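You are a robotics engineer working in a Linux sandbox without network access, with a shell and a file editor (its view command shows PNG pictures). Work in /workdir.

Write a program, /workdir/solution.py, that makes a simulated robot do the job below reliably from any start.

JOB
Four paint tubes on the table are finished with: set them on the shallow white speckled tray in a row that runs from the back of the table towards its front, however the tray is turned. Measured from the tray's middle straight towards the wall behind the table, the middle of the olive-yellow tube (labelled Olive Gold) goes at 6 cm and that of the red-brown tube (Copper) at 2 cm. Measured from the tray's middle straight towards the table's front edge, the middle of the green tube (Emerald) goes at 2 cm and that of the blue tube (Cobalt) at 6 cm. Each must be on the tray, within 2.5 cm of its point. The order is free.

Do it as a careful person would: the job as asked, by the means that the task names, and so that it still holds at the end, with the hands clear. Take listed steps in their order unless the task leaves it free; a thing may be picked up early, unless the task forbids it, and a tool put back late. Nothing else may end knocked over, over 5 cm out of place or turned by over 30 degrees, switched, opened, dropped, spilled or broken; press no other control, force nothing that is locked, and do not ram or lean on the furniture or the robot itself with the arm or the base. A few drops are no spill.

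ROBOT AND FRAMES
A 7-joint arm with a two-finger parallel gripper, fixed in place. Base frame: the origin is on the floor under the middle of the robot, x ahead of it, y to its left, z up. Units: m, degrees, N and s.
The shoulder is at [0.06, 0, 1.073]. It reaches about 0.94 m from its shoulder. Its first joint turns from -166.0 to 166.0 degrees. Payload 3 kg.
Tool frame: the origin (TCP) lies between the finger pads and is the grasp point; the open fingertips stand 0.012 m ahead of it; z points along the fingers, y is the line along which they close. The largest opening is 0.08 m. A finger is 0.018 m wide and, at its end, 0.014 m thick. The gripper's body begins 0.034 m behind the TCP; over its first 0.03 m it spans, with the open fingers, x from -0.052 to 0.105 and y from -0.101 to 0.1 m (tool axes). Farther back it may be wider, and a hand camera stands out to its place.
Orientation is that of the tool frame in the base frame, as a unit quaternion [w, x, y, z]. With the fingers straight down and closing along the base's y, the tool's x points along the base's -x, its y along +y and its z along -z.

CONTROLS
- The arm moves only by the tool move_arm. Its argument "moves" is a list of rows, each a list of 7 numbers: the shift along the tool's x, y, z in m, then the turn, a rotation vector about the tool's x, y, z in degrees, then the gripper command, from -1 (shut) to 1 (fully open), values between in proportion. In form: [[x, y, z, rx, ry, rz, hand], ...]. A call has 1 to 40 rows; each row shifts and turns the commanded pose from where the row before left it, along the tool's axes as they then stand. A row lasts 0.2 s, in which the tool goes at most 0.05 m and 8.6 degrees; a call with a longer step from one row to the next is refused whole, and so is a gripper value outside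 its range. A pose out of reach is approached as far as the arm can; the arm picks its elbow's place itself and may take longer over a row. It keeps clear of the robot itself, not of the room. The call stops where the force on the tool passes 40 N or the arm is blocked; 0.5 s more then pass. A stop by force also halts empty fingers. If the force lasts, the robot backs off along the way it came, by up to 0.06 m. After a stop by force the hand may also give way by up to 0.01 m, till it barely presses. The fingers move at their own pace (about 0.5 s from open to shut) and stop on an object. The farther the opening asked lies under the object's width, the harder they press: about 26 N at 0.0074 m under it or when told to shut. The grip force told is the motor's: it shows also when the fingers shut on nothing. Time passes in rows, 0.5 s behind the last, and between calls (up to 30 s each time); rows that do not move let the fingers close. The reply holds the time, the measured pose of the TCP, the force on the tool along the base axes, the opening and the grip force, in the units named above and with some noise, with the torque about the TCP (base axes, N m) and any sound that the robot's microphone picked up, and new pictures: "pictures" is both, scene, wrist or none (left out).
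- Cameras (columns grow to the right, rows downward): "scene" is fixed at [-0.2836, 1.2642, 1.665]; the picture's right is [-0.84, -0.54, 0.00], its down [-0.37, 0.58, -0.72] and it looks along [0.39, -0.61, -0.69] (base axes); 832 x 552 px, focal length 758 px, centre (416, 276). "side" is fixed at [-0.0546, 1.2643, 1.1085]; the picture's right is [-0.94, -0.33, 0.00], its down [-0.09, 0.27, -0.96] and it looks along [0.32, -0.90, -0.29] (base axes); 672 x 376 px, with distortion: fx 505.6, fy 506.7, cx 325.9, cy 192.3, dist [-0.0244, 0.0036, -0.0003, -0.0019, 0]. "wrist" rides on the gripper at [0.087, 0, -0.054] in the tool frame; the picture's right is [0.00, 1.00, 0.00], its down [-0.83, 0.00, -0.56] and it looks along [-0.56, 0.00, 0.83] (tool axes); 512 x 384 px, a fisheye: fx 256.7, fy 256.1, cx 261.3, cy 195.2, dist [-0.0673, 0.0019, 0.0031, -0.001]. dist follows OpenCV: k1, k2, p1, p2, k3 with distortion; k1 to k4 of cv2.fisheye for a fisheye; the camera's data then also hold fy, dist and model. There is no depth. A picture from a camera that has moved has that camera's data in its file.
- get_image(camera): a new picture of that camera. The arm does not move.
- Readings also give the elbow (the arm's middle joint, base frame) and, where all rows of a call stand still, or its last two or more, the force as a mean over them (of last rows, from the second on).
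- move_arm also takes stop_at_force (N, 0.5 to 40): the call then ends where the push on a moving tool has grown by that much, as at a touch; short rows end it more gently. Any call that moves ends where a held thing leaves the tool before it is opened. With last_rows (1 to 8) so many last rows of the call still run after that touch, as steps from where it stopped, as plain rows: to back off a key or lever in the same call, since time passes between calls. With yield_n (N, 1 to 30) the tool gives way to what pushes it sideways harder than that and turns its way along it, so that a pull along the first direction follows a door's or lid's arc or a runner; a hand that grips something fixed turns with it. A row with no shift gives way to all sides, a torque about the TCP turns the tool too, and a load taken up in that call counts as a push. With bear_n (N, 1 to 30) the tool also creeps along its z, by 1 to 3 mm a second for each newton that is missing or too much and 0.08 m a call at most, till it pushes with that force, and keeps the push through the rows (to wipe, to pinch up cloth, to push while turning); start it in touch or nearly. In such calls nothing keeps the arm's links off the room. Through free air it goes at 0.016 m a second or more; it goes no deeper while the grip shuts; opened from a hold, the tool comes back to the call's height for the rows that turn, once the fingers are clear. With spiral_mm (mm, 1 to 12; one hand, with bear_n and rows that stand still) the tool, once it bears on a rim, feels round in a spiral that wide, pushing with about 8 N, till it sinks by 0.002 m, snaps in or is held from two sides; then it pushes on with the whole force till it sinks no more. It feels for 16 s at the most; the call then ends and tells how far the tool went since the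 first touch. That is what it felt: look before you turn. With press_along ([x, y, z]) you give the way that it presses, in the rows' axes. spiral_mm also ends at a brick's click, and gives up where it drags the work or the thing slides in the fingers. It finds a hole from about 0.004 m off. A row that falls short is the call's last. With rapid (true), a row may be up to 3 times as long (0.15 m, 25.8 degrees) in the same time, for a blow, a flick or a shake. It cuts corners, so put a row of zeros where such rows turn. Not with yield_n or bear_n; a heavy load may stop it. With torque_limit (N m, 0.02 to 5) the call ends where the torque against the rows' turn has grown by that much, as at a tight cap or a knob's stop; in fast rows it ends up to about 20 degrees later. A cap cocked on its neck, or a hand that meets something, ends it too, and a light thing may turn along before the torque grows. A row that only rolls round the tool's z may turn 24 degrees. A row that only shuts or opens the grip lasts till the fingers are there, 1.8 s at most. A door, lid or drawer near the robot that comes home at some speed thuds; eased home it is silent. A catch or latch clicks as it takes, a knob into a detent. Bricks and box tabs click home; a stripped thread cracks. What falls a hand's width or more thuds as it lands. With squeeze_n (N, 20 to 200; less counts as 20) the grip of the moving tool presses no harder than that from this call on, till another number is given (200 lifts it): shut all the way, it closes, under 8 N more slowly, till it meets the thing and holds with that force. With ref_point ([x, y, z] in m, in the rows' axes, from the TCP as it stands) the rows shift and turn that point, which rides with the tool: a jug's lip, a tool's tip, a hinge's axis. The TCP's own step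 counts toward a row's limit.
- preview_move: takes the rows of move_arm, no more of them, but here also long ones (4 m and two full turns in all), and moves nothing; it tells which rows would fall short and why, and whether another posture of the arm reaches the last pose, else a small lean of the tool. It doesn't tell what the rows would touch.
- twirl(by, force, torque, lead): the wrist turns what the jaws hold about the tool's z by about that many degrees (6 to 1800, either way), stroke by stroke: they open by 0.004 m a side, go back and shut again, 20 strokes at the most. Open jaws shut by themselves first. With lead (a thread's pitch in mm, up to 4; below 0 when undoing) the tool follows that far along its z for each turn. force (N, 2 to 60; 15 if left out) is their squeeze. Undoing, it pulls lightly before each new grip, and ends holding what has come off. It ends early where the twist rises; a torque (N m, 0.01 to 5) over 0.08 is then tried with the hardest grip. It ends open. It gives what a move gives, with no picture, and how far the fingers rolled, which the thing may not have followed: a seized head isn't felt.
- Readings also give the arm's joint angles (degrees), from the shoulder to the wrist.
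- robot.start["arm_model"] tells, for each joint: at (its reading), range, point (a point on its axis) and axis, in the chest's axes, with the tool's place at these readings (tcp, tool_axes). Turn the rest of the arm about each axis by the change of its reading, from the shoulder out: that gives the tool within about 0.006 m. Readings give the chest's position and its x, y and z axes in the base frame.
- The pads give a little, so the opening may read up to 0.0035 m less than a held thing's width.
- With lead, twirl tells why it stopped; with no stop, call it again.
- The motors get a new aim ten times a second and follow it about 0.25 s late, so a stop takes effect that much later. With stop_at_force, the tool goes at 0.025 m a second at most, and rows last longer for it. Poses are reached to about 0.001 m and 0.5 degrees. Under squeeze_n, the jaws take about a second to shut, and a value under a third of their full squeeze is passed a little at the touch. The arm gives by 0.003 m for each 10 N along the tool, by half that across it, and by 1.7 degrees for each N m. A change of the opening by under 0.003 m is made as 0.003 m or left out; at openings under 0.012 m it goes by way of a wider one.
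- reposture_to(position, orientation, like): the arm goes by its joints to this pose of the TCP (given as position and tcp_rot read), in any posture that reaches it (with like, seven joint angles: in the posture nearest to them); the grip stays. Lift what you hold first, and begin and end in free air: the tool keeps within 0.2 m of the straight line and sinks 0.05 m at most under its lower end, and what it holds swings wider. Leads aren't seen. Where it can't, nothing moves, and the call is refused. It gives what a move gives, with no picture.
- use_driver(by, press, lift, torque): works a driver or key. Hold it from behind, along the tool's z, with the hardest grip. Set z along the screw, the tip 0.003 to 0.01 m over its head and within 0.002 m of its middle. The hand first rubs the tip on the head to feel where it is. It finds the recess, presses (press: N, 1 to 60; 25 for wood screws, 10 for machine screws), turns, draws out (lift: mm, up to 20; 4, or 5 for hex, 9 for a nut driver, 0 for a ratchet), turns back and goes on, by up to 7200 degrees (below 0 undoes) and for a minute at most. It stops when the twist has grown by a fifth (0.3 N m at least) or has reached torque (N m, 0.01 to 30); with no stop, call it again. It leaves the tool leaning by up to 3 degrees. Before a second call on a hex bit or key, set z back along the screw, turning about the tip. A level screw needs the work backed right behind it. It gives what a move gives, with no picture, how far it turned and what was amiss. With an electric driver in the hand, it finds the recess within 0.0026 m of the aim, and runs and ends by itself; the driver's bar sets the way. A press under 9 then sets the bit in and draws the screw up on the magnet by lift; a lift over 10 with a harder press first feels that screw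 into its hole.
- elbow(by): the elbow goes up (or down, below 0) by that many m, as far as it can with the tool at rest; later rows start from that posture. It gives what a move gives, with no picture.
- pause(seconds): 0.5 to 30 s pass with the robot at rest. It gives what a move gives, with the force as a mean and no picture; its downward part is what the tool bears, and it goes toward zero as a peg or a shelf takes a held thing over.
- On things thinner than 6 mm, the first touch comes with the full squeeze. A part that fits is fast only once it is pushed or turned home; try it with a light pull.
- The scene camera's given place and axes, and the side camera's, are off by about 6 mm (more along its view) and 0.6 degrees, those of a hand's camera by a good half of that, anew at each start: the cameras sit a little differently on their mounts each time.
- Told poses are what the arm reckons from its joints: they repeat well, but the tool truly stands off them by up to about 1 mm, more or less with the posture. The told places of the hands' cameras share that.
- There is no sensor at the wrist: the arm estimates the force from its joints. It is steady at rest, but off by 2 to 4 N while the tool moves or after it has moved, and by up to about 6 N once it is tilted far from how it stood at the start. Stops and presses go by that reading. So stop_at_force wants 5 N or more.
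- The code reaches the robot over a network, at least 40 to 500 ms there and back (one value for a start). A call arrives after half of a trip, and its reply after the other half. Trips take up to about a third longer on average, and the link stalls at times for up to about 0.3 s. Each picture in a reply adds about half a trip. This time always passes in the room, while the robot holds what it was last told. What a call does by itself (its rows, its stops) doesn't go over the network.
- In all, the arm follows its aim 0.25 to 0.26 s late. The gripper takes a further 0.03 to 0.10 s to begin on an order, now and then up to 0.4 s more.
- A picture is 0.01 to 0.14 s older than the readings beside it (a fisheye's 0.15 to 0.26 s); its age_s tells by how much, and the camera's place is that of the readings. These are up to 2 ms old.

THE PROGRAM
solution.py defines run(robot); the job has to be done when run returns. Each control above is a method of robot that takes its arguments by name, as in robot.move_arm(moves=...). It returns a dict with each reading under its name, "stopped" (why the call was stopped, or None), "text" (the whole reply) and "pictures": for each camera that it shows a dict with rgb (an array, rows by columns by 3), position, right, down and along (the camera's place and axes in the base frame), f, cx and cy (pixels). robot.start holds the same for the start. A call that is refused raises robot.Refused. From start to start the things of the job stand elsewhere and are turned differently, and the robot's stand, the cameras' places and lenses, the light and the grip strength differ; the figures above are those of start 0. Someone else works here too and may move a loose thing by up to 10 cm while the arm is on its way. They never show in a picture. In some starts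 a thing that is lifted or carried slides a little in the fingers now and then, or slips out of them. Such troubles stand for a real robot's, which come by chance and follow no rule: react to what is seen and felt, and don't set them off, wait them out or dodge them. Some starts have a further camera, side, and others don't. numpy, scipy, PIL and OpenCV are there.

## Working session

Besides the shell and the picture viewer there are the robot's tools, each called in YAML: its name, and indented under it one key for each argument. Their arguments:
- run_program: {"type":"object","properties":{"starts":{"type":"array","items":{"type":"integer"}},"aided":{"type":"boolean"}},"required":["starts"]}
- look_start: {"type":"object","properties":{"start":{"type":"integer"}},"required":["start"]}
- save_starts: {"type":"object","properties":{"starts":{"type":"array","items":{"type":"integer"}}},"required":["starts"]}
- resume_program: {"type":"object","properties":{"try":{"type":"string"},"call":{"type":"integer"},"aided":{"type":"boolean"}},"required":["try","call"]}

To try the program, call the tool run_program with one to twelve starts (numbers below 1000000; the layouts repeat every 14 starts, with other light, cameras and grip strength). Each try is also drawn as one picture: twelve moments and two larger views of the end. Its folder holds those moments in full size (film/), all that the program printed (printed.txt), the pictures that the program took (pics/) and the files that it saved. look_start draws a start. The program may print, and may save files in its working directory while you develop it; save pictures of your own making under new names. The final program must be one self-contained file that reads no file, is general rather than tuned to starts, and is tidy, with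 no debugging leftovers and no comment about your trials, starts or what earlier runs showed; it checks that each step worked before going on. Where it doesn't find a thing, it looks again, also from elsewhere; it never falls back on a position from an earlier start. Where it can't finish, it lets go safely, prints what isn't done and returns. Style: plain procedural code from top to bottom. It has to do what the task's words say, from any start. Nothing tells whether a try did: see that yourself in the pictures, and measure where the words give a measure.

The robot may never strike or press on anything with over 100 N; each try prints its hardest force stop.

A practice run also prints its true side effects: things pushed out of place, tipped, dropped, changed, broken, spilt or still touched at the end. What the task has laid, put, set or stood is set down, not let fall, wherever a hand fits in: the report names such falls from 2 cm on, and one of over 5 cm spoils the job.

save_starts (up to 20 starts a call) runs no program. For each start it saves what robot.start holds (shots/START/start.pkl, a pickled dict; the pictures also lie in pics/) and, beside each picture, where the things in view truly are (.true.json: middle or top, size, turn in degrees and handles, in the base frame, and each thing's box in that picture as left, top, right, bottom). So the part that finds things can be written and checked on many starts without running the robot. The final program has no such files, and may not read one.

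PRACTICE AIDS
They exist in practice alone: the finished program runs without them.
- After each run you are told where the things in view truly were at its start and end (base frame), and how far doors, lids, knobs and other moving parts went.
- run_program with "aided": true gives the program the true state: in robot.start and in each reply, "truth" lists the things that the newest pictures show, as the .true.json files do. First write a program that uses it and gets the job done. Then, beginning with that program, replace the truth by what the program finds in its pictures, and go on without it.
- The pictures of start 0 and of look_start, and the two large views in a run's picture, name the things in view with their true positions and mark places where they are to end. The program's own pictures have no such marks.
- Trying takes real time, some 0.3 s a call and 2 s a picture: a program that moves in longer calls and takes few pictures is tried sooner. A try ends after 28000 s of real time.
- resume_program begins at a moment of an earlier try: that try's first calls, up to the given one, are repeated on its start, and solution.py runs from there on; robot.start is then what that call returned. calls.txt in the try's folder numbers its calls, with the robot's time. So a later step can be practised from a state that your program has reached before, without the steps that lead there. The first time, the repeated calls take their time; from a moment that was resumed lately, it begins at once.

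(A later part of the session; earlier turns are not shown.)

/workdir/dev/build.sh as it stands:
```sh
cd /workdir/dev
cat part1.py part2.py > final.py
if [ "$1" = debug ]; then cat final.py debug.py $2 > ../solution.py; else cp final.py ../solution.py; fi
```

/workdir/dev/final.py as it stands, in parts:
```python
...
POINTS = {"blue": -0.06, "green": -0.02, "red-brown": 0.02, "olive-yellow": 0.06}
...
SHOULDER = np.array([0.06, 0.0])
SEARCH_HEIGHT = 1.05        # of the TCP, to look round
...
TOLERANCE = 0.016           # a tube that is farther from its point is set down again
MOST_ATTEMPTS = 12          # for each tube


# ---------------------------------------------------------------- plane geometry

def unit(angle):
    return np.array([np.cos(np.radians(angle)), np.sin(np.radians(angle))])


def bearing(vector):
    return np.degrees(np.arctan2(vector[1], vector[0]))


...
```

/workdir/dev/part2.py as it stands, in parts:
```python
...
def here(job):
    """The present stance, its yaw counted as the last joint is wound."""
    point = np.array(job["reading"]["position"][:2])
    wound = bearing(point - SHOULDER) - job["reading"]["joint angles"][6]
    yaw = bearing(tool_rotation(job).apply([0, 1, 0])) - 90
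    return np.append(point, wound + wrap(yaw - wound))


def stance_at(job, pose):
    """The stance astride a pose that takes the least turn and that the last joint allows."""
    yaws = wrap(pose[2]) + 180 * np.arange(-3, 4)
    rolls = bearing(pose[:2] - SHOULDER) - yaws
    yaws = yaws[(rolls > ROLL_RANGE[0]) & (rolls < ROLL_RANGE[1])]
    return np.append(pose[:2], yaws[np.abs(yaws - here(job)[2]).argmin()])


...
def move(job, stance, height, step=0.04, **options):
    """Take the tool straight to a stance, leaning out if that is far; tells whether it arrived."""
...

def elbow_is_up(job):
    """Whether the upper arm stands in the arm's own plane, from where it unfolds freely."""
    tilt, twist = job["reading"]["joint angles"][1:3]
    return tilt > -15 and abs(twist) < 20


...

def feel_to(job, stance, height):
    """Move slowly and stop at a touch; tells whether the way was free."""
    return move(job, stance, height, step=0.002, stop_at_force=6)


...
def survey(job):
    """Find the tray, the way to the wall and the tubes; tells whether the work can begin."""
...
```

View /workdir/dev/a.png

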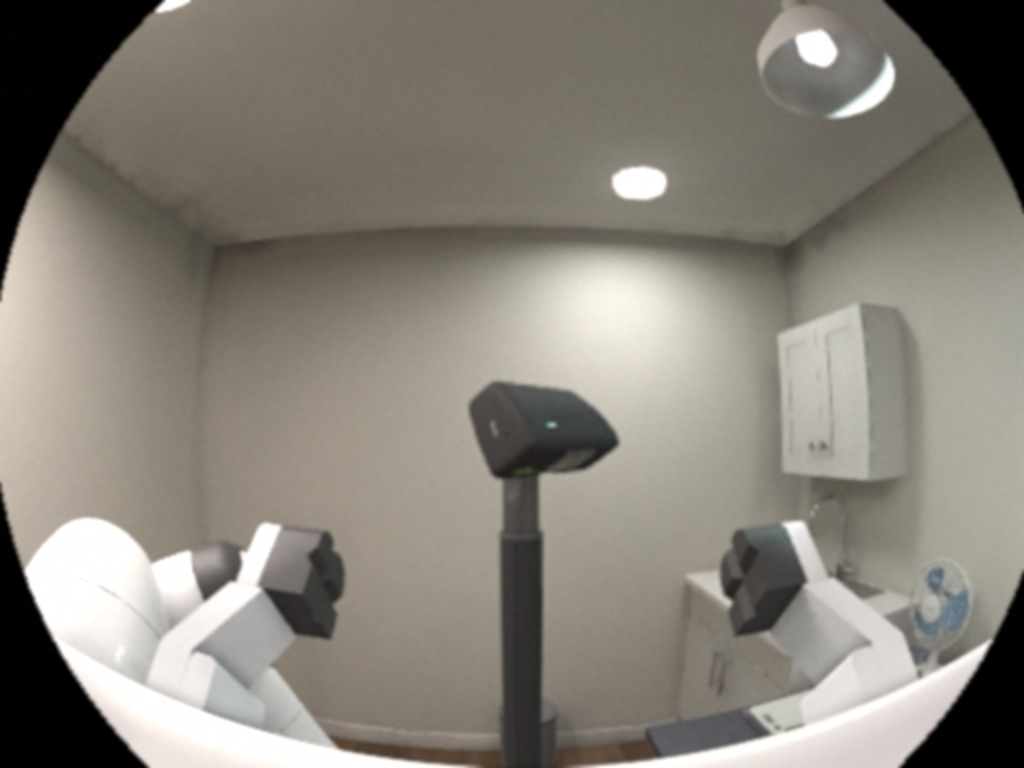

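```bash
cd /workdir && python - <<'EOF'
p='dev/part2.py'
s=open(p).read()
a=s.index('def elbow_is_up'); b=s.index('def feel_to')
s=s[:a]+'''def swing_to(job, angles):
    """Go by the joints to a posture in free air; tells whether there was a way."""
    robot = job["robot"]
    model = robot.start["arm_model"]
    position, rotation = np.array(model["tcp"]), Rotation.from_matrix(np.transpose(model["tool_axes"]))
    for joint in reversed(range(7)):
        point, axis = np.array(model["point"][joint]), np.array(model["axis"][joint])
        turn = Rotation.from_rotvec(np.radians(angles[joint] - model["at"][joint]) * axis)
        position, rotation = point + turn.apply(position - point), turn * rotation
    try:
        job["reading"] = robot.reposture_to(position=(position + robot.start["chest position"]).tolist(),
                                            orientation=np.roll(rotation.as_quat(), 1).tolist(),
                                            like=[float(angle) for angle in angles])
    except robot.Refused:
        return False
    return not job["reading"]["stopped"]


def elbow_is_up(job):
    """Whether the upper arm stands in the arm's own plane, from where it unfolds freely."""
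    tilt, twist = job["reading"]["joint angles"][1:3]
    return tilt > -15 and abs(twist) < 20


def raise_elbow(job, stance):
    """Face a stance with the elbow up, by way of an upright arm if the camera post is between."""
    azimuth = bearing(stance[:2] - SHOULDER)
    facing = [azimuth, 0, 0, 120, 0, 60, azimuth - stance[2]]
    if swing_to(job, facing) or bearing(here(job)[:2] - SHOULDER) < 90:
        return
    move(job, stance_at(job, OUTSIDE_POST), SEARCH_HEIGHT)
    for angles in [*WAY_PAST_POST, facing]:
        if not swing_to(job, angles):
            print("The arm finds no way past the camera post.")
            return


'''+s[b:]
open(p,'w').write(s)
p='dev/part1.py'
s=open(p).read()
s=s.replace('''MOST_ATTEMPTS = 12          # for each tube
''','''MOST_ATTEMPTS = 12          # for each tube

# The robot's camera post stands behind and to the left of its shoulder. An arm that is on the
# far side of it goes out to this pose, then through these joint angles: back, up, round and down.
OUTSIDE_POST = np.array([-0.36, 0.42, 45])
WAY_PAST_POST = [(70, -20, 100, 105, 20, 70, 60), (155, -25, 15, 45, 0, 80, 60),
                 (60, -25, 0, 45, 0, 80, 60), (60, -10, 0, 85, 0, 75, 60)]
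''')
open(p,'w').write(s)
EOF
cat > dev/probe.py <<'EOF'

_swing = swing_to
def swing_to(job, angles):
    t, q = job["reading"]["time"], job["reading"]["joint angles"]
    ok = _swing(job, angles)
    r = job["reading"]
    print(ok, np.round(q).astype(int).tolist(), "->", np.round(r["joint angles"]).astype(int).tolist(), np.round(r["position"], 2), "%.1f s" % (r["time"] - t), r["stopped"])
    job["n"] = job.get("n", 0) + 1
    if job["n"] > 9: raise SystemError
    return ok
def run(robot):
    job = {"robot": robot, "reading": robot.start, "opening": 0.08, "camera shift": np.zeros(2),
           "tray": None, "doubted tray": None, "front": None, "tubes": {}, "placed": [], "attempts": dict.fromkeys(POINTS, 0)}
    try: print(survey(job), job["tray"], job["reading"]["joint angles"], job["reading"]["time"])
    except SystemError: pass
EOF
sh dev/build.sh; cat dev/final.py dev/probe.py > solution.py
```

```text
(no output)
```

run_program:
  starts: [777780,52,75]
  aided: true

```text
start 777780: the program ran to its end; ended at 30 s after 13 calls; force stops 0; side effects: none; picture: runs/023_start777780/film.png
truly, at the start (base frame, m): paint tube middle [0.011, 0.71, 0.767], turned 90.0 degrees; wipes tub lid middle [0.159, 0.679, 0.765], turned 0.0 degrees; paint tube middle [0.392, 0.703, 0.767], turned 93.0 degrees; paint tube middle [0.011, 0.61, 0.767], turned 90.0 degrees; paint tube middle [0.392, 0.606, 0.767], turned 94.0 degrees; tube cap middle [-0.027, 0.61, 0.772], turned 90.0 degrees
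truly, at the end (base frame, m): paint tube middle [0.011, 0.71, 0.767], turned 90.0 degrees; wipes tub lid middle [0.159, 0.679, 0.765], turned 0.0 degrees; paint tube middle [0.392, 0.703, 0.767], turned 93.0 degrees; paint tube middle [0.011, 0.61, 0.767], turned 90.0 degrees; paint tube middle [0.392, 0.606, 0.767], turned 94.0 degrees; tube cap middle [-0.027, 0.71, 0.772], turned 90.0 degrees; tube cap middle [0.354, 0.701, 0.772], turned 93.0 degrees; tube cap middle [-0.027, 0.61, 0.772], turned 90.0 degrees; tube cap middle [0.354, 0.603, 0.772], turned 94.0 degrees; half pan middle [0.177, 1.044, 0.769], turned 10.0 degrees; half pan middle [0.196, 1.05, 0.768], turned -2.0 degrees; steel ruler middle [-0.19, 0.81, 0.761], turned 2.0 degrees; clear plastic bag middle [0.182, 1.07, 0.77]
False [57, -40, 62, 137, 37, 69, 97] -> [57, -40, 62, 137, 37, 69, 97] [-0.2   0.36  1.06] 0.0 s None
True [24, -35, 99, 108, 37, 70, 65] -> [70, -21, 100, 105, 21, 70, 60] [-0.53  0.02  1.12] 2.3 s None
True [70, -21, 100, 105, 21, 70, 60] -> [153, -25, 15, 44, 1, 80, 59] [-0.18 -0.04  1.83] 3.2 s None
True [153, -25, 15, 44, 1, 80, 59] -> [61, -25, 0, 45, 0, 80, 60] [0.17 0.19 1.83] 3.5 s None
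True [61, -25, 0, 45, 0, 80, 60] -> [56, -10, 4, 85, 1, 75, 59] [0.34 0.48 1.44] 1.9 s None
True [56, -10, 4, 85, 1, 75, 59] -> [71, 0, 10, 120, 0, 60, 83] [0.14 0.54 1.06] 1.8 s None
True [ 0.1555173   0.68063877 90.00003612] [72.4, 30.6, 11.0, 94.0, -6.8, 56.3, 86.3] 30.2

start 52: the program ran to its end; ended at 32 s after 13 calls; force stops 0; side effects: none; picture: runs/023_start52/film.png
truly, at the start (base frame, m): paint tube middle [0.011, 0.71, 0.767], turned 90.0 degrees; wipes tub lid middle [0.159, 0.679, 0.765], turned 0.0 degrees; paint tube middle [0.392, 0.703, 0.767], turned 93.0 degrees; paint tube middle [0.011, 0.61, 0.767], turned 90.0 degrees; paint tube middle [0.392, 0.606, 0.767], turned 94.0 degrees; tube cap middle [-0.027, 0.61, 0.772], turned 90.0 degrees; tube cap middle [-0.027, 0.71, 0.772], turned 90.0 degrees
truly, at the end (base frame, m): paint tube middle [0.011, 0.71, 0.767], turned 90.0 degrees; wipes tub lid middle [0.159, 0.679, 0.765], turned 0.0 degrees; paint tube middle [0.392, 0.703, 0.767], turned 93.0 degrees; paint tube middle [0.011, 0.61, 0.767], turned 90.0 degrees; paint tube middle [0.392, 0.606, 0.767], turned 94.0 degrees; tube cap middle [-0.027, 0.71, 0.772], turned 90.0 degrees; tube cap middle [-0.027, 0.61, 0.772], turned 90.0 degrees; tube cap middle [0.354, 0.701, 0.772], turned 93.0 degrees; tube cap middle [0.354, 0.603, 0.772], turned 94.0 degrees; steel ruler middle [-0.19, 0.81, 0.761], turned 2.0 degrees; half pan middle [0.177, 1.044, 0.769], turned 10.0 degrees; pencil middle [-0.17, 0.855, 0.763], turned -3.0 degrees; half pan middle [0.196, 1.05, 0.768], turned -2.0 degrees; clear plastic bag middle [0.182, 1.07, 0.77]; watercolour paper sheet middle [-0.15, 0.945, 0.76],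 its own corners [[-0.238, 0.879, 0.76], [-0.058, 0.886, 0.76], [-0.062, 1.011, 0.76], [-0.242, 1.004, 0.76]], 100% lying open; half pan middle [0.166, 1.087, 0.769], turned 30.0 degrees
False [47, -42, 76, 142, 48, 61, 90] -> [47, -42, 76, 142, 48, 61, 90] [-0.19  0.36  0.98] 0.0 s None
True [24, -34, 99, 108, 36, 70, 66] -> [70, -21, 100, 105, 21, 70, 60] [-0.53  0.02  1.12] 2.8 s None
True [70, -21, 100, 105, 21, 70, 60] -> [153, -25, 15, 44, 2, 80, 59] [-0.18 -0.04  1.83] 3.9 s None
True [153, -25, 15, 44, 2, 80, 59] -> [60, -25, 0, 45, 0, 80, 60] [0.17 0.19 1.83] 3.4 s None
True [60, -25, 0, 45, 0, 80, 60] -> [55, -10, 4, 85, 1, 75, 60] [0.34 0.48 1.44] 1.8 s None
True [55, -10, 4, 85, 1, 75, 60] -> [74, 0, 8, 120, 0, 60, 83] [0.13 0.54 1.06] 2.5 s None
True [ 0.15718375  0.67580773 89.90464039] [81.2, 30.3, 1.7, 94.0, -0.9, 55.7, 83.5] 32.1

start 75: the program ran to its end; ended at 30 s after 13 calls; force stops 0; side effects: none; picture: runs/023_start75/film.png
truly, at the start (base frame, m): paint tube middle [0.011, 0.71, 0.767], turned 90.0 degrees; wipes tub lid middle [0.143, 0.712, 0.766], turned 0.0 degrees; paint tube middle [0.392, 0.703, 0.767], turned 93.0 degrees; paint tube middle [0.011, 0.61, 0.767], turned 90.0 degrees; paint tube middle [0.392, 0.606, 0.767], turned 94.0 degrees; tube cap middle [-0.027, 0.61, 0.772], turned 90.0 degrees
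truly, at the end (base frame, m): paint tube middle [0.011, 0.71, 0.767], turned 90.0 degrees; wipes tub lid middle [0.143, 0.712, 0.766], turned 0.0 degrees; paint tube middle [0.392, 0.703, 0.767], turned 93.0 degrees; paint tube middle [0.011, 0.61, 0.767], turned 90.0 degrees; paint tube middle [0.392, 0.606, 0.767], turned 94.0 degrees; tube cap middle [-0.027, 0.71, 0.772], turned 90.0 degrees; tube cap middle [-0.027, 0.61, 0.772], turned 90.0 degrees; tube cap middle [0.354, 0.701, 0.772], turned 93.0 degrees; tube cap middle [0.354, 0.603, 0.772], turned 94.0 degrees; half pan middle [0.177, 1.044, 0.769], turned 10.0 degrees; half pan middle [0.196, 1.05, 0.768], turned -2.0 degrees; steel ruler middle [-0.19, 0.81, 0.761], turned 2.0 degrees; pencil middle [-0.17, 0.855, 0.763], turned -3.0 degrees; clear plastic bag middle [0.182, 1.07, 0.77]; half pan middle [0.187, 1.07, 0.769], turned 0.0 degrees; watercolour paper sheet middle [-0.15, 0.945, 0.76], its own corners [[-0.238, 0.879, 0.76], [-0.058, 0.886, 0.76], [-0.062, 1.011, 0.76], [-0.242, 1.004, 0.76]], 100% lying open
False [56, -44, 56, 139, 37, 74, 90] -> [56, -44, 56, 139, 37, 74, 90] [-0.15  0.36  1.08] 0.0 s None
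True [24, -36, 98, 108, 38, 71, 65] -> [70, -21, 100, 105, 20, 70, 60] [-0.53  0.02  1.12] 2.2 s None
True [70, -21, 100, 105, 20, 70, 60] -> [152, -25, 15, 45, 2, 80, 59] [-0.18 -0.04  1.83] 3.1 s None
True [152, -25, 15, 45, 2, 80, 59] -> [59, -25, 0, 45, 1, 80, 60] [0.17 0.19 1.83] 3.5 s None
True [59, -25, 0, 45, 1, 80, 60] -> [54, -10, 5, 85, 1, 75, 59] [0.34 0.48 1.44] 1.9 s None
True [54, -10, 5, 85, 1, 75, 59] -> [79, 0, 5, 120, 0, 60, 84] [0.12 0.54 1.06] 1.9 s None
True [ 0.14234643  0.70891576 90.18544977] [83.6, 37.3, 0.3, 82.2, -0.1, 60.2, 83.1] 29.7
```

```bash
cd /workdir && sh dev/build.sh && wc -l solution.py && awk 'length>110' solution.py | head; ls runs | tail -5; cat solution.py
```

```text
786 solution.py
021_start52
022_start0
023_start52
023_start75
023_start777780
"""Set four paint tubes on the speckled tray, in a row from the back of the table to its front.

The scene camera tells roughly where things are; the hand camera measures them.
Lengths are in metres and angles in degrees, in the base frame unless said otherwise.
A pose on the table is an array [x, y, heading]; a tube heads towards its cap.
"""
import cv2
import numpy as np
from scipy.spatial.transform import Rotation

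# Where each tube's middle belongs, measured from the tray's middle towards the wall.
POINTS = {"blue": -0.06, "green": -0.02, "red-brown": 0.02, "olive-yellow": 0.06}
# Each tube's paint: lowest hue, highest hue and least saturation.
PAINTS = {"olive-yellow": (46, 66, 0.38), "red-brown": (0, 24, 0.30),
          "green": (120, 178, 0.22), "blue": (210, 246, 0.30)}

TABLE_HEIGHT = 0.76
TRAY_HEIGHT = 0.010
TRAY_HALF = np.array([0.1005, 0.0685])
TRAY_CORNER = 0.022
TUBE_AXIS_HEIGHT = 0.007    # of a lying tube, at its middle
TUBE_SLOPE = 0.12           # its axis rises towards the cap
SHOULDER = np.array([0.06, 0.0])

SEARCH_HEIGHT = 1.05        # of the TCP, to look round
VIEW_HEIGHT = 0.95          # of the TCP, to measure the tray
HOVER_HEIGHT = 0.86         # of the TCP, to measure a tube
CARRY_HEIGHT = 0.815        # of the TCP, with a tube that just clears the others
GRIP_HEIGHT = 0.0145        # of the TCP, over what the tube lies on
UPRIGHT_REACH = 0.785       # from the shoulder, with the fingers straight down
ROLL_RANGE = (-190, 105)    # of the last joint, with some to spare
TOLERANCE = 0.016           # a tube that is farther from its point is set down again
MOST_ATTEMPTS = 12          # for each tube

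# The robot's camera post stands behind and to the left of its shoulder. An arm that is on the
# far side of it goes out to this pose, then through these joint angles: back, up, round and down.
OUTSIDE_POST = np.array([-0.36, 0.42, 45])
WAY_PAST_POST = [(70, -20, 100, 105, 20, 70, 60), (155, -25, 15, 45, 0, 80, 60),
                 (60, -25, 0, 45, 0, 80, 60), (60, -10, 0, 85, 0, 75, 60)]


# ---------------------------------------------------------------- plane geometry

def unit(angle):
    return np.array([np.cos(np.radians(angle)), np.sin(np.radians(angle))])


def bearing(vector):
    return np.degrees(np.arctan2(vector[1], vector[0]))


def wrap(angle, period=360):
    return (angle + period / 2) % period - period / 2


def distance(pose, other):
    return np.linalg.norm(pose[:2] - other[:2])


def axes(heading):
    return np.array([unit(heading), unit(heading + 90)])


def to_base(pose, points):
    """Points given along and across a pose's heading, in the base frame."""
    return pose[:2] + np.asarray(points) @ axes(pose[2])


def to_local(pose, points):
    return (np.asarray(points) - pose[:2]) @ axes(pose[2]).T


def shifted(pose, offset):
    return np.append(to_base(pose, offset), pose[2])


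def square_grid(half, step):
    line = np.arange(-round(half / step), round(half / step) + 1) * step
    return np.dstack(np.meshgrid(line, line))


def outside_tray(tray, points):
    """Distance of points from the tray's outline, below zero on the tray."""
    beyond = np.abs(to_local(tray, points)) - (TRAY_HALF - TRAY_CORNER)
    return (np.linalg.norm(np.maximum(beyond, 0), axis=-1)
            + np.minimum(beyond.max(axis=-1), 0) - TRAY_CORNER)


def support_height(tray, point):
    return TABLE_HEIGHT + (TRAY_HEIGHT if outside_tray(tray, point) < 0 else 0)


def within_reach(points):
    return np.abs(np.linalg.norm(points - SHOULDER, axis=-1) - 0.58) < 0.33


def on_table(tray, front, points):
    return within_reach(points) & ((to_local(front, points)[..., 0] > 0) | (outside_tray(tray, points) < 0))


def tube_half_width(along):
    return np.interp(along, [-0.039, 0.026, 0.034], [0.0135, 0.0095, 0.0075])


def outside_tube(tube, points):
    """Distance of points from a tube's outline, below zero on the tube."""
    along, across = to_local(tube, points).T
    return np.maximum(np.abs(along - 0.003) - 0.042, np.abs(across) - tube_half_width(along))


# ---------------------------------------------------------------- pictures

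def sample(picture, image, points, height):
    """The image's values where the picture shows these points, and whether it shows them."""
    heights = np.broadcast_to(height, points.shape[:-1])[..., None]
    rays = np.concatenate([points, heights], axis=-1) - picture["position"]
    x, y, z = (rays @ picture[axis] for axis in ("right", "down", "along"))
    if picture.get("model") == "fisheye":
        radius = np.hypot(x, y) + 1e-9
        angle = np.arctan2(radius, z)
        scale = angle * np.polyval([*picture["dist"][::-1], 1], angle ** 2) / radius
        shown = (angle < 1.02) & (y < 0.23 * z)  # inside the lens and short of the fingers
    else:
        scale = 1 / np.maximum(z, 0.05)
        shown = z > 0.05
    column = picture["cx"] + picture["f"] * x * scale
    row = picture["cy"] + picture.get("fy", picture["f"]) * y * scale
    shown &= (column > 1) & (row > 1) & (column < image.shape[1] - 2) & (row < image.shape[0] - 2)
    values = cv2.remap(image, column.astype(np.float32), row.astype(np.float32), cv2.INTER_LINEAR)
    values[~shown] = 0
    return values, shown


def prepare(picture, shift=(0, 0)):
    """The picture with its camera shifted, and with maps of the colours that matter."""
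    picture = dict(picture, position=picture["position"] + np.append(shift, 0))
    along = picture["along"]
    middle = picture["position"] + along * (TABLE_HEIGHT - picture["position"][2]) / along[2]
    rgb = picture["rgb"].astype(np.float32)

    # Table, tray and paper are grey or white and give the colour cast; the floor is redder.
    patch, _ = sample(picture, rgb, middle[:2] + square_grid(0.25, 0.005), TABLE_HEIGHT)
    colours = patch[(patch.max(axis=2) < 250) & (patch.min(axis=2) > 20)]
    if len(colours) > 50:
        blueness = np.log(colours[:, 2] / colours[:, 0])
        greys = colours[np.abs(blueness - np.percentile(blueness, 65, method="nearest")) < 0.12]
        rgb /= np.median(greys / greys.mean(axis=1, keepdims=True), axis=0)
    hue, saturation, value = cv2.split(cv2.cvtColor(rgb / 255, cv2.COLOR_RGB2HSV))

    def band(lowest, highest, least):
        inside = (highest - lowest) / 2 - np.abs(wrap(hue - (lowest + highest) / 2))
        return (np.clip(inside / 4 + 0.5, 0, 1) * np.clip((saturation - least) / 0.1 + 0.5, 0, 1)
                * (value > 0.06)).astype(np.float32)

    picture["paints"] = np.dstack([band(*paint) for paint in PAINTS.values()])
    picture["tube"] = np.dstack([np.maximum(band(0, 178, 0.2), band(*PAINTS["blue"])),
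                                 band(28, 43, 0.42)])  # paint and label; cap
    picture["wood"] = band(8, 42, 0.22)
    picture["white"] = np.log(cv2.GaussianBlur(rgb.min(axis=2), (0, 0), 0.7) + 30)
    return picture


def peaks(scores, grid, headings, count, apart):
    """The best poses in a stack of score maps (one map for each heading), well apart."""
    best, found = scores.max(axis=0), []
    while len(found) < count and best.max() > 0:
        row, column = np.unravel_index(best.argmax(), best.shape)
        found.append(np.append(grid[row, column], headings[scores[:, row, column].argmax()]))
        best[np.linalg.norm(grid - grid[row, column], axis=2) < apart] = 0
    return found


# ---------------------------------------------------------------- the tray and the table

def tray_outline():
    """Points round the tray and their outward normals, in the tray's own frame."""
    half = TRAY_HALF - TRAY_CORNER
    corners = half * np.array([[1, 1], [-1, 1], [-1, -1], [1, -1]])
    inner, normals = [], []
    for index, corner in enumerate(corners):
        side = corners[(index + 1) % 4] - corner
        for angle in (15, 35, 55, 75):
            inner.append(corner)
            normals.append(unit(90 * index + angle))
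        for part in np.linspace(0, 1, round(np.linalg.norm(side) / 0.006)):
            inner.append(corner + part * side)
            normals.append(unit(90 * index + 90))
    return np.array(inner) + TRAY_CORNER * np.array(normals), np.array(normals)


def fit_tray(picture, tray):
    """Fit the outline to the white edge nearby; gives the pose and the shares that fit and show."""
    outline, normals = tray_outline()
    levers = np.column_stack([normals, outline[:, 0] * normals[:, 1] - outline[:, 1] * normals[:, 0]])
    for span in (14, 10, 7, 7):
        # The camera sees the foot of the sides that face it, and the top of the others.
        facing = ((to_local(tray, picture["position"][:2]) - outline) * normals).sum(axis=1) > 0
        heights = TABLE_HEIGHT + np.where(facing, 0.001, 0.007)[:, None]
        offsets = np.arange(-span - 3, span + 4) * 0.001
        across = to_base(tray, outline[:, None] + offsets[:, None] * normals[:, None])
        white, shown = sample(picture, picture["white"], across, heights)
        steps = cv2.filter2D(white, -1, np.array([[1, 1, 1, 0, -1, -1, -1]]) / 3)[:, 3:-3]
        errors = offsets[3:-3][steps.argmax(axis=1)]
        shown = shown.all(axis=1)
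        edge = shown & (steps.max(axis=1) > 0.08)
        change = np.zeros(3)
        for _ in range(6):
            weighted = levers.T * edge / (1 + ((errors - levers @ change) / 0.004) ** 2)
            change = np.linalg.solve(weighted @ levers + np.diag([0.1, 0.1, 0.001]), weighted @ errors)
        tray = np.append(to_base(tray, change[:2]), tray[2] + np.degrees(change[2]))
    fits = edge & (np.abs(errors - levers @ change) < 0.005)
    return tray, fits.mean(), shown.mean()


def find_tray(picture, middle, half):
    """The tray's pose within a square round middle, or None."""
    grid = middle + square_grid(half, 0.005)
    white, shown = sample(picture, picture["white"], grid, TABLE_HEIGHT + 0.004)
    slopes = np.array(np.gradient(cv2.GaussianBlur(white, (0, 0), 0.8)))
    slopes *= cv2.erode(shown.astype(np.uint8), np.ones((5, 5))) / (np.hypot(*slopes) + 0.04)
    headings, scores = np.arange(0, 180, 6), []
    for heading in headings:
        outside = outside_tray(np.array([0, 0, heading]), square_grid(0.13, 0.005))
        kernels = np.array(np.gradient(-outside)) * (np.abs(outside) < 0.005)
        scores.append(sum(cv2.filter2D(slope, -1, kernel) for slope, kernel in zip(slopes, kernels)))
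    found, best = None, 0.65
    for pose in peaks(np.array(scores) * within_reach(grid), grid, headings, 6, 0.04):
        tray, share, _ = fit_tray(picture, pose)
        if share > best:
            found, best = tray, share
    return found


def find_front_edge(pictures, tray):
    """The long straight border between floor and table that runs between robot and tray.

    Gives a pose on it that heads towards the wall, or None.
    """
    grid = tray[:2] + square_grid(0.45, 0.003)
    points, inward = [], []
    for picture in pictures:
        wood, shown = sample(picture, picture["wood"], grid, TABLE_HEIGHT)
        wood = cv2.GaussianBlur(wood, (0, 0), 1.5)
        slope = np.dstack(np.gradient(wood)[::-1])
        steep = np.linalg.norm(slope, axis=2)
        shown &= outside_tray(tray, grid) > 0  # the tray may stand out over the edge
        border = (steep > 0.12) & (cv2.erode(shown.astype(np.uint8), np.ones((11, 11))) > 0)
        points.extend(grid[border])
        inward.extend(-slope[border] / steep[border, None])
    points, inward = np.reshape(points, (-1, 2)), np.reshape(inward, (-1, 2))
    best, back = np.zeros(len(points), bool), None
    for angle in range(360):
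        depth = points @ unit(angle)
        usable = (inward @ unit(angle) > 0.95) & (depth > 0.15) & (depth < tray[:2] @ unit(angle))
        if usable.sum() > best.sum():
            counts = np.convolve(np.bincount((depth[usable] / 0.004).astype(int)), [1, 1, 1], "same")
            on_line = usable & (np.abs(depth - (counts.argmax() + 0.5) * 0.004) < 0.008)
            if on_line.sum() > best.sum():
                best, back = on_line, angle
    if best.sum() < 150 or np.ptp(points[best] @ unit(back + 90)) < 0.2:
        return None
    line = cv2.fitLine(points[best].astype(np.float32), cv2.DIST_HUBER, 0.002, 1e-4, 1e-4).ravel()
    return np.append(line[2:], back + wrap(bearing(line[:2]) + 90 - back, 180))


# ---------------------------------------------------------------- the tubes

def tube_template(points):
    """Weights for the 'tube' maps at points of a tube's frame: plus on it, minus round it."""
    along, across = points[..., 0], np.abs(points[..., 1])
    off_body = np.maximum(across - tube_half_width(along), -0.034 - along)
    off_cap = np.maximum(across - 0.0075, along - 0.0445)
    layers = []
    for off, part, weight in ((off_body, along < 0.025, 1.0), (off_cap, along > 0.032, 0.5)):
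        on, around = part & (off < 0), part & (off >= 0) & (off < 0.006)
        layers.append(weight * (on / on.sum() - around / around.sum()))
    return np.stack(layers, axis=-1)


def fit_tube(picture, tube, tray):
    """Fit the template nearby; gives the pose, its score and each paint's share of the body."""
    points = square_grid(0.052, 0.0016).reshape(-1, 2)
    weights = tube_template(points)
    points, weights = points[weights.any(axis=1)], weights[weights.any(axis=1)]
    for step in (0.004, 0.002, 0.001, 0.0005):
        heights = support_height(tray, tube[:2]) + TUBE_AXIS_HEIGHT + TUBE_SLOPE * points[:, 0]
        trials = [np.append(place, tube[2] + turn * step * 1500)
                  for place in to_base(tube, square_grid(2 * step, step).reshape(-1, 2))
                  for turn in range(-2, 3)]
        places = np.array([to_base(trial, points) for trial in trials])
        scores = (sample(picture, picture["tube"], places, heights)[0] * weights).sum(axis=(1, 2))
        tube = trials[scores.argmax()]
    paints, shown = sample(picture, picture["paints"], to_base(tube, points)[None], heights)
    whole = shown[0, weights.sum(axis=1) > 0].mean() > 0.95
    return tube, scores.max() * whole, paints[0, weights[:, 0] > 0].mean(axis=0)


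def find_tubes(picture, middle, half, tray, front):
    """The poses, by name, of the tubes seen on the table within a square round middle."""
    grid = middle + square_grid(half, 0.003)
    maps, _ = sample(picture, picture["tube"], grid, TABLE_HEIGHT + 0.013)
    headings, scores = np.arange(0, 360, 12), []
    for heading in headings:
        kernel = tube_template(to_local(np.array([0, 0, heading]), square_grid(0.054, 0.003)))
        scores.append(sum(cv2.filter2D(maps[..., layer], -1, kernel[..., layer]) for layer in (0, 1)))
    found, best = {}, dict.fromkeys(PAINTS, 0.7)
    for pose in peaks(np.array(scores) * on_table(tray, front, grid) - 0.35, grid, headings, 14, 0.015):
        tube, score, shares = fit_tube(picture, pose, tray)
        name = list(PAINTS)[shares.argmax()]
        one_paint = shares.max() > max(0.08, 0.6 * shares.sum())
< truncated lines 318-447 >
...osen_fingers(job)
    if tool_height(job) < HOVER_HEIGHT:
        move(job, stance, HOVER_HEIGHT, step=0.02)
    return held


# ---------------------------------------------------------------- looking

def look(job, cameras):
    """Pictures from the arm at rest, by camera."""
    send(job, np.zeros((1, 6)), pictures=cameras)
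    shifts = {"wrist": job["camera shift"] @ axes(here(job)[2]), "scene": (0, 0)}
    return {camera: prepare(picture, shifts[camera])
            for camera, picture in job["reading"]["pictures"].items() if camera in shifts}


def look_from(job, viewpoint, height):
    job["opening"] = 0.08
    if tool_height(job) > VIEW_HEIGHT - 0.01 and not elbow_is_up(job):
        raise_elbow(job, stance_at(job, viewpoint))
    move(job, stance_at(job, viewpoint), height)
    return look(job, "both")


def viewpoints(pose):
    """Where to search from: over the pose, then along an arc to both sides of it."""
    azimuths = bearing(pose[:2] - SHOULDER) + np.array([-20, -40, -60, 0, 20, 40, 60])
    return [pose] + [np.append(SHOULDER + 0.62 * unit(azimuth), azimuth - 90) for azimuth in azimuths]


def spot_tray(job, pictures):
    tray = find_tray(pictures["wrist"], here(job)[:2], 0.35)
    return find_tray(pictures["scene"], SHOULDER, 1.0) if tray is None else tray


def stand_over_tray(job, tray):
    """Follow the tray with the hand till it is seen right below; gives the pictures, or None."""
    for _ in range(3):
        if tray is None:
            break
        pictures = look_from(job, tray + [0, 0, 90], VIEW_HEIGHT)
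        tray = find_tray(pictures["wrist"], tray[:2], 0.2)
        if tray is None:
            tray = spot_tray(job, pictures)
        elif distance(tray, here(job)) < 0.035:
            job["tray"] = tray
            return pictures
    return None


def view_tray(job):
    """Measure the tray from above, searching for it if need be; gives the pictures, or None."""
    pictures = stand_over_tray(job, job["tray"])
    for viewpoint in viewpoints(here(job)):
        if pictures is None:
            pictures = stand_over_tray(job, spot_tray(job, look_from(job, viewpoint, SEARCH_HEIGHT)))
    if pictures is None:
        print("The tray is not to be seen.")
    return pictures


def align_camera(job):
    """Find how the hand camera sits on its mount, from views of the tray half a turn apart.

    Gives those two pictures, or None where there is no tray.
    """
    for _ in range(3):
        if view_tray(job) is None:
            return None
        first = here(job)
        free_turns = bearing(first[:2] - SHOULDER) - np.array(ROLL_RANGE) - first[2]
        second = first + [0, 0, np.clip(max(free_turns, key=abs), -180, 180)]
        pictures, trays = [], []
        for stance in (second, first):
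            move(job, stance, VIEW_HEIGHT)
            pictures.append(look(job, "wrist")["wrist"])
            trays.append(find_tray(pictures[-1], stance[:2], 0.2))
        if all(tray is not None for tray in trays) and distance(trays[1], job["tray"]) < 0.003:
            shift = (trays[0] - trays[1])[:2] @ np.linalg.inv(axes(first[2]) - axes(second[2]))
            if np.linalg.norm(shift) < 0.015:
                job["camera shift"] = shift
                for picture, stance in zip(pictures, (second, first)):
                    picture["position"][:2] += shift @ axes(stance[2])
                break
    return pictures


def survey(job):
    """Find the tray, the way to the wall and the tubes; tells whether the work can begin."""
    scene = prepare(job["reading"]["pictures"]["scene"])
    job["tray"] = find_tray(scene, SHOULDER, 1.0)
    pictures = align_camera(job)
    if pictures is None:
        return False
    job["front"] = find_front_edge(pictures, job["tray"])
    for viewpoint in viewpoints(here(job)):
        if job["front"] is None:
            job["front"] = find_front_edge(look_from(job, viewpoint, SEARCH_HEIGHT).values(), job["tray"])
    if job["front"] is None:
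        print("The table's front edge is not to be seen.")
        return False
    job["tubes"] = find_tubes(scene, job["tray"][:2], 0.5, job["tray"], job["front"])
    return True


def note_tubes(job, pictures):
    """Keep the poses of the tubes in the pictures; gives those of the hand and the scene camera."""
    near = find_tubes(pictures["wrist"], here(job)[:2], 0.3, job["tray"], job["front"])
    far = {}
    if "scene" in pictures and len(near) < len(POINTS):
        far = find_tubes(pictures["scene"], job["tray"][:2], 0.5, job["tray"], job["front"])
    job["tubes"].update({**far, **near})
    return near, far


def hover_over(job, name):
    """Follow a tube with the hand till it is seen right below; tells whether it is."""
    job["opening"] = 0.08
    for _ in range(4):
        expected = job["tubes"][name]
        move(job, shifted(stance_at(job, expected), [0.025, 0]), HOVER_HEIGHT)
        near, _ = note_tubes(job, look(job, "wrist"))
        if name not in near:
            return False
        if distance(near[name], expected) < 0.008 and abs(wrap(near[name][2] - expected[2], 180)) < 15:
            return True
    return False


def seek_tube(job, name):
    """Get the hand over a tube, searching for it if need be; tells whether it was found."""
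    if name in job["tubes"] and hover_over(job, name):
        return True
    for viewpoint in viewpoints(here(job)):
        near, far = note_tubes(job, look_from(job, viewpoint, SEARCH_HEIGHT))
        if (name in near or name in far) and hover_over(job, name):
            return True
    print(f"The {name} tube is not to be seen.")
    job["tubes"].pop(name, None)
    return False


# ---------------------------------------------------------------- planning

def row_pose(job, towards_wall):
    """The pose of a tube that lies across the row, this far from the tray's middle."""
    return shifted(np.append(job["tray"][:2], job["front"][2]), [towards_wall, 0]) + [0, 0, 90]


def row_stretch(job):
    """The row is stretched a little, as far as the tray allows, to let the fingers in."""
    for stretch in np.linspace(1.075, 0.925, 7):
        if outside_tray(job["tray"], row_pose(job, stretch * POINTS["blue"])[:2]) < -0.012:
            break
    return stretch


def place_for(job, name):
    """Where a tube is set down: a little farther back where it would press on an overhang."""
    stretch = row_stretch(job)
    foremost = row_pose(job, stretch * POINTS["blue"])
    setback = np.clip(0.014 - to_local(job["front"], foremost[:2])[0], 0, 0.006)
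    return row_pose(job, stretch * POINTS[name] + setback)


def beside(job, pose, along):
    """The pose shifted along its heading, and kept well clear of the table's front edge."""
    pose = shifted(pose, [along, 0])
    pose[:2] += max(0.07 - to_local(job["front"], pose[:2])[0], 0) * unit(job["front"][2])
    return pose


def safe_to_slide(job, start, end):
    """Whether a tube that is slid so stays off the table's front edge and within reach."""
    depth_before, depth_after = to_local(job["front"], [start[:2], end[:2]])[:, 0]
    return (depth_after > min(depth_before - 0.01, 0.03)
            and distance(end, SHOULDER) < max(distance(start, SHOULDER) + 0.02, UPRIGHT_REACH))


def away_from_tray(job, pose):
    """The pose shifted across its heading, to the side that is farther from the tray."""
    return max((shifted(pose, [0, across]) for across in (-0.035, 0.035)),
               key=lambda aside: outside_tray(job["tray"], aside[:2]))


def gaps(job, name, points):
    """How far the points keep from each of the other tubes."""
    return {other: outside_tube(tube, points).min() for other, tube in job["tubes"].items() if other != name}


def in_the_way(job, name, pose):
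    """The other tubes that leave no room for this one and the fingers at the pose."""
    half_width = 0.04 * row_stretch(job) - 0.02
    lane = to_base(pose, square_grid(1, 0.2).reshape(-1, 2) * [0.05, half_width])
    return [other for other, gap in gaps(job, name, lane).items() if gap < 0]


def next_move(job):
    """The tube to move next and its goal, or None. One that blocks a place may be laid aside."""
    movable = sorted((name for name in POINTS if job["attempts"][name] < MOST_ATTEMPTS),
                     key=lambda name: job["attempts"][name] // 4)
    waiting = [name for name in movable if name not in job["placed"]]
    blocking = [other for name in waiting for other in in_the_way(job, name, place_for(job, name))
                if other in movable]
    options = [(name, place_for(job, name)) for name in waiting + blocking]
    options += [(name, beside(job, place_for(job, name), along))
                for name in blocking for along in (0.16, -0.16)]
    return next((option for option in options if not in_the_way(job, *option)), None)


def plan_grip(job, name):
    """The stance and opening that leave the fingers most room, or None where there is none."""
    best, plan = -np.inf, None
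    for along in [*np.roll([0.010, 0.018, 0.002], -job["attempts"][name]), -0.008]:
        grip = shifted(job["tubes"][name], [along, 0])
        for play in (0.020, 0.013, 0.007):
            opening = 2 * tube_half_width(along - 0.009) + play
            fingers = to_base(grip, [(corner, side * (opening / 2 + depth)) for corner in (-0.009, 0, 0.009)
                                     for side in (-1, 1) for depth in (0, 0.008, 0.016)])
            merit = min([0.002, *gaps(job, name, fingers).values()])
            if merit < -0.003:
                continue
            if outside_tray(job["tray"], fingers).min() < 0 <= outside_tray(job["tray"], grip[:2]):
                # A finger will stop on the tray, so the tube may have to be raked clear.
                merit -= 1 if safe_to_slide(job, grip, away_from_tray(job, grip)) else np.inf
            if merit > best:
                best, plan = merit, (stance_at(job, grip), opening)
    return plan


# ---------------------------------------------------------------- the work

def inspect(job):
    """Look at the tray and strike off the tubes that aren't in their places; False with no tray."""
    pictures = view_tray(job)
    if pictures is None:
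        job["placed"] = []
        return False
    near, _ = note_tubes(job, pictures)
    job["placed"] = [name for name in job["placed"]
                     if (name in near or hover_over(job, name))
                     and distance(job["tubes"][name], row_pose(job, POINTS[name])) < TOLERANCE
                     and outside_tray(job["tray"], job["tubes"][name][:2]) < -0.005]
    return True


def push_clear(job, name):
    """Slide a tube out of a tight place, lengthwise, with the shut fingers against its cap."""
    tube = job["tubes"][name]
    if not safe_to_slide(job, tube, shifted(tube, [-0.058, 0])):
        return
    behind_cap = stance_at(job, shifted(tube, [0.066, 0]) + [0, 0, 90])
    height = TABLE_HEIGHT + TRAY_HEIGHT + GRIP_HEIGHT + 0.002
    set_fingers(job, 0)
    if move(job, behind_cap, HOVER_HEIGHT) and feel_to(job, behind_cap, height):
        feel_to(job, np.append(tube[:2], behind_cap[2]), height)


def rake_clear(job, stance):
    """Draw a tube that lies along the tray's side away from it; tells whether it lay so."""
    aside = away_from_tray(job, stance)
    gap_before, gap_after = outside_tray(job["tray"], [stance[:2], aside[:2]])
    if 0 <= gap_before < 0.04 and gap_after > gap_before + 0.02 and safe_to_slide(job, stance, aside):
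        feel_to(job, aside, tool_height(job))
        return True
    return False


def take_hold(job, stance, opening):
    """Go down astride the tube and shut the fingers; tells whether they hold it."""
    job["opening"] = opening
    if not move(job, stance, CARRY_HEIGHT + 0.005):
        return False
    if not feel_to(job, stance, support_height(job["tray"], stance[:2]) + GRIP_HEIGHT):
        move(job, stance, tool_height(job) + 0.001)  # so that the fingers drag nothing along
        if tool_height(job) > TABLE_HEIGHT + GRIP_HEIGHT + 0.005 and rake_clear(job, stance):
            return False
    set_fingers(job, 0)
    if not holding(job) or job["reading"]["gripper_width"] > 0.03:
        loosen_fingers(job)
    return holding(job)


def carry(job, stance):
    """Lift the tube a little and carry it in from the side of the row; tells whether it arrived."""
    entry = beside(job, stance, np.clip(to_local(stance, here(job)[:2])[0], -0.11, 0.11))
    return all(move(job, stop, CARRY_HEIGHT, step=0.02) and holding(job)
               for stop in (here(job), entry, stance))


def tray_has_stayed(job):
    """Check the tray from close by, unless such a doubt has already been cleared from above."""
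    if job["doubted tray"] is not None and distance(job["doubted tray"], job["tray"]) < 0.004:
        return True
    tray, fitting, shown = fit_tray(look(job, "wrist")["wrist"], job["tray"])
    if fitting >= 0.5 * shown and distance(tray, job["tray"]) < 0.012:
        return True
    job["doubted tray"] = job["tray"]
    return False


def bring(job, name, goal):
    """Take the tube below the hand to its goal, or put it back if the tray is no longer there."""
    job["placed"] = [other for other in job["placed"] if other != name]
    plan = plan_grip(job, name)
    if plan is None or not take_hold(job, *plan):
        print(f"The {name} tube could not be gripped as it lay.")
        if plan is None:
            push_clear(job, name)
        let_go(job)
        return
    origin = here(job)
    middle = to_local(origin, job["tubes"][name][:2])
    arrived = carry(job, shifted(stance_at(job, goal), -middle)) and tray_has_stayed(job)
    if holding(job) and not arrived:
        carry(job, origin)
    job["tubes"][name] = shifted(here(job), middle)
    if not let_go(job):
        print(f"The {name} tube slipped out of the fingers.")
    elif not arrived:
        print(f"The {name} tube was put back: its way was blocked or the tray has moved.")
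    else:
        job["placed"].append(name)


def run(robot):
    job = {"robot": robot, "reading": robot.start, "opening": 0.08, "camera shift": np.zeros(2),
           "tray": None, "doubted tray": None, "front": None, "tubes": {}, "placed": [],
           "attempts": dict.fromkeys(POINTS, 0)}
    try:
        ready = survey(job)
        while ready and inspect(job) and (chosen := next_move(job)):
            name, goal = chosen
            if seek_tube(job, name):
                bring(job, name, goal)
                job["attempts"][name] += 1
            else:
                job["attempts"][name] += MOST_ATTEMPTS // 2
    except robot.Refused as refusal:
        print(f"The robot refused a call: {refusal}")
        if job["tray"] is not None:
            let_go(job)
    missing = [name for name in POINTS if name not in job["placed"]]
    if missing:
        print("Not done. These tubes are not in their places:", ", ".join(missing))
    else:
        print("Done: all four tubes lie in their places on the tray.")
```

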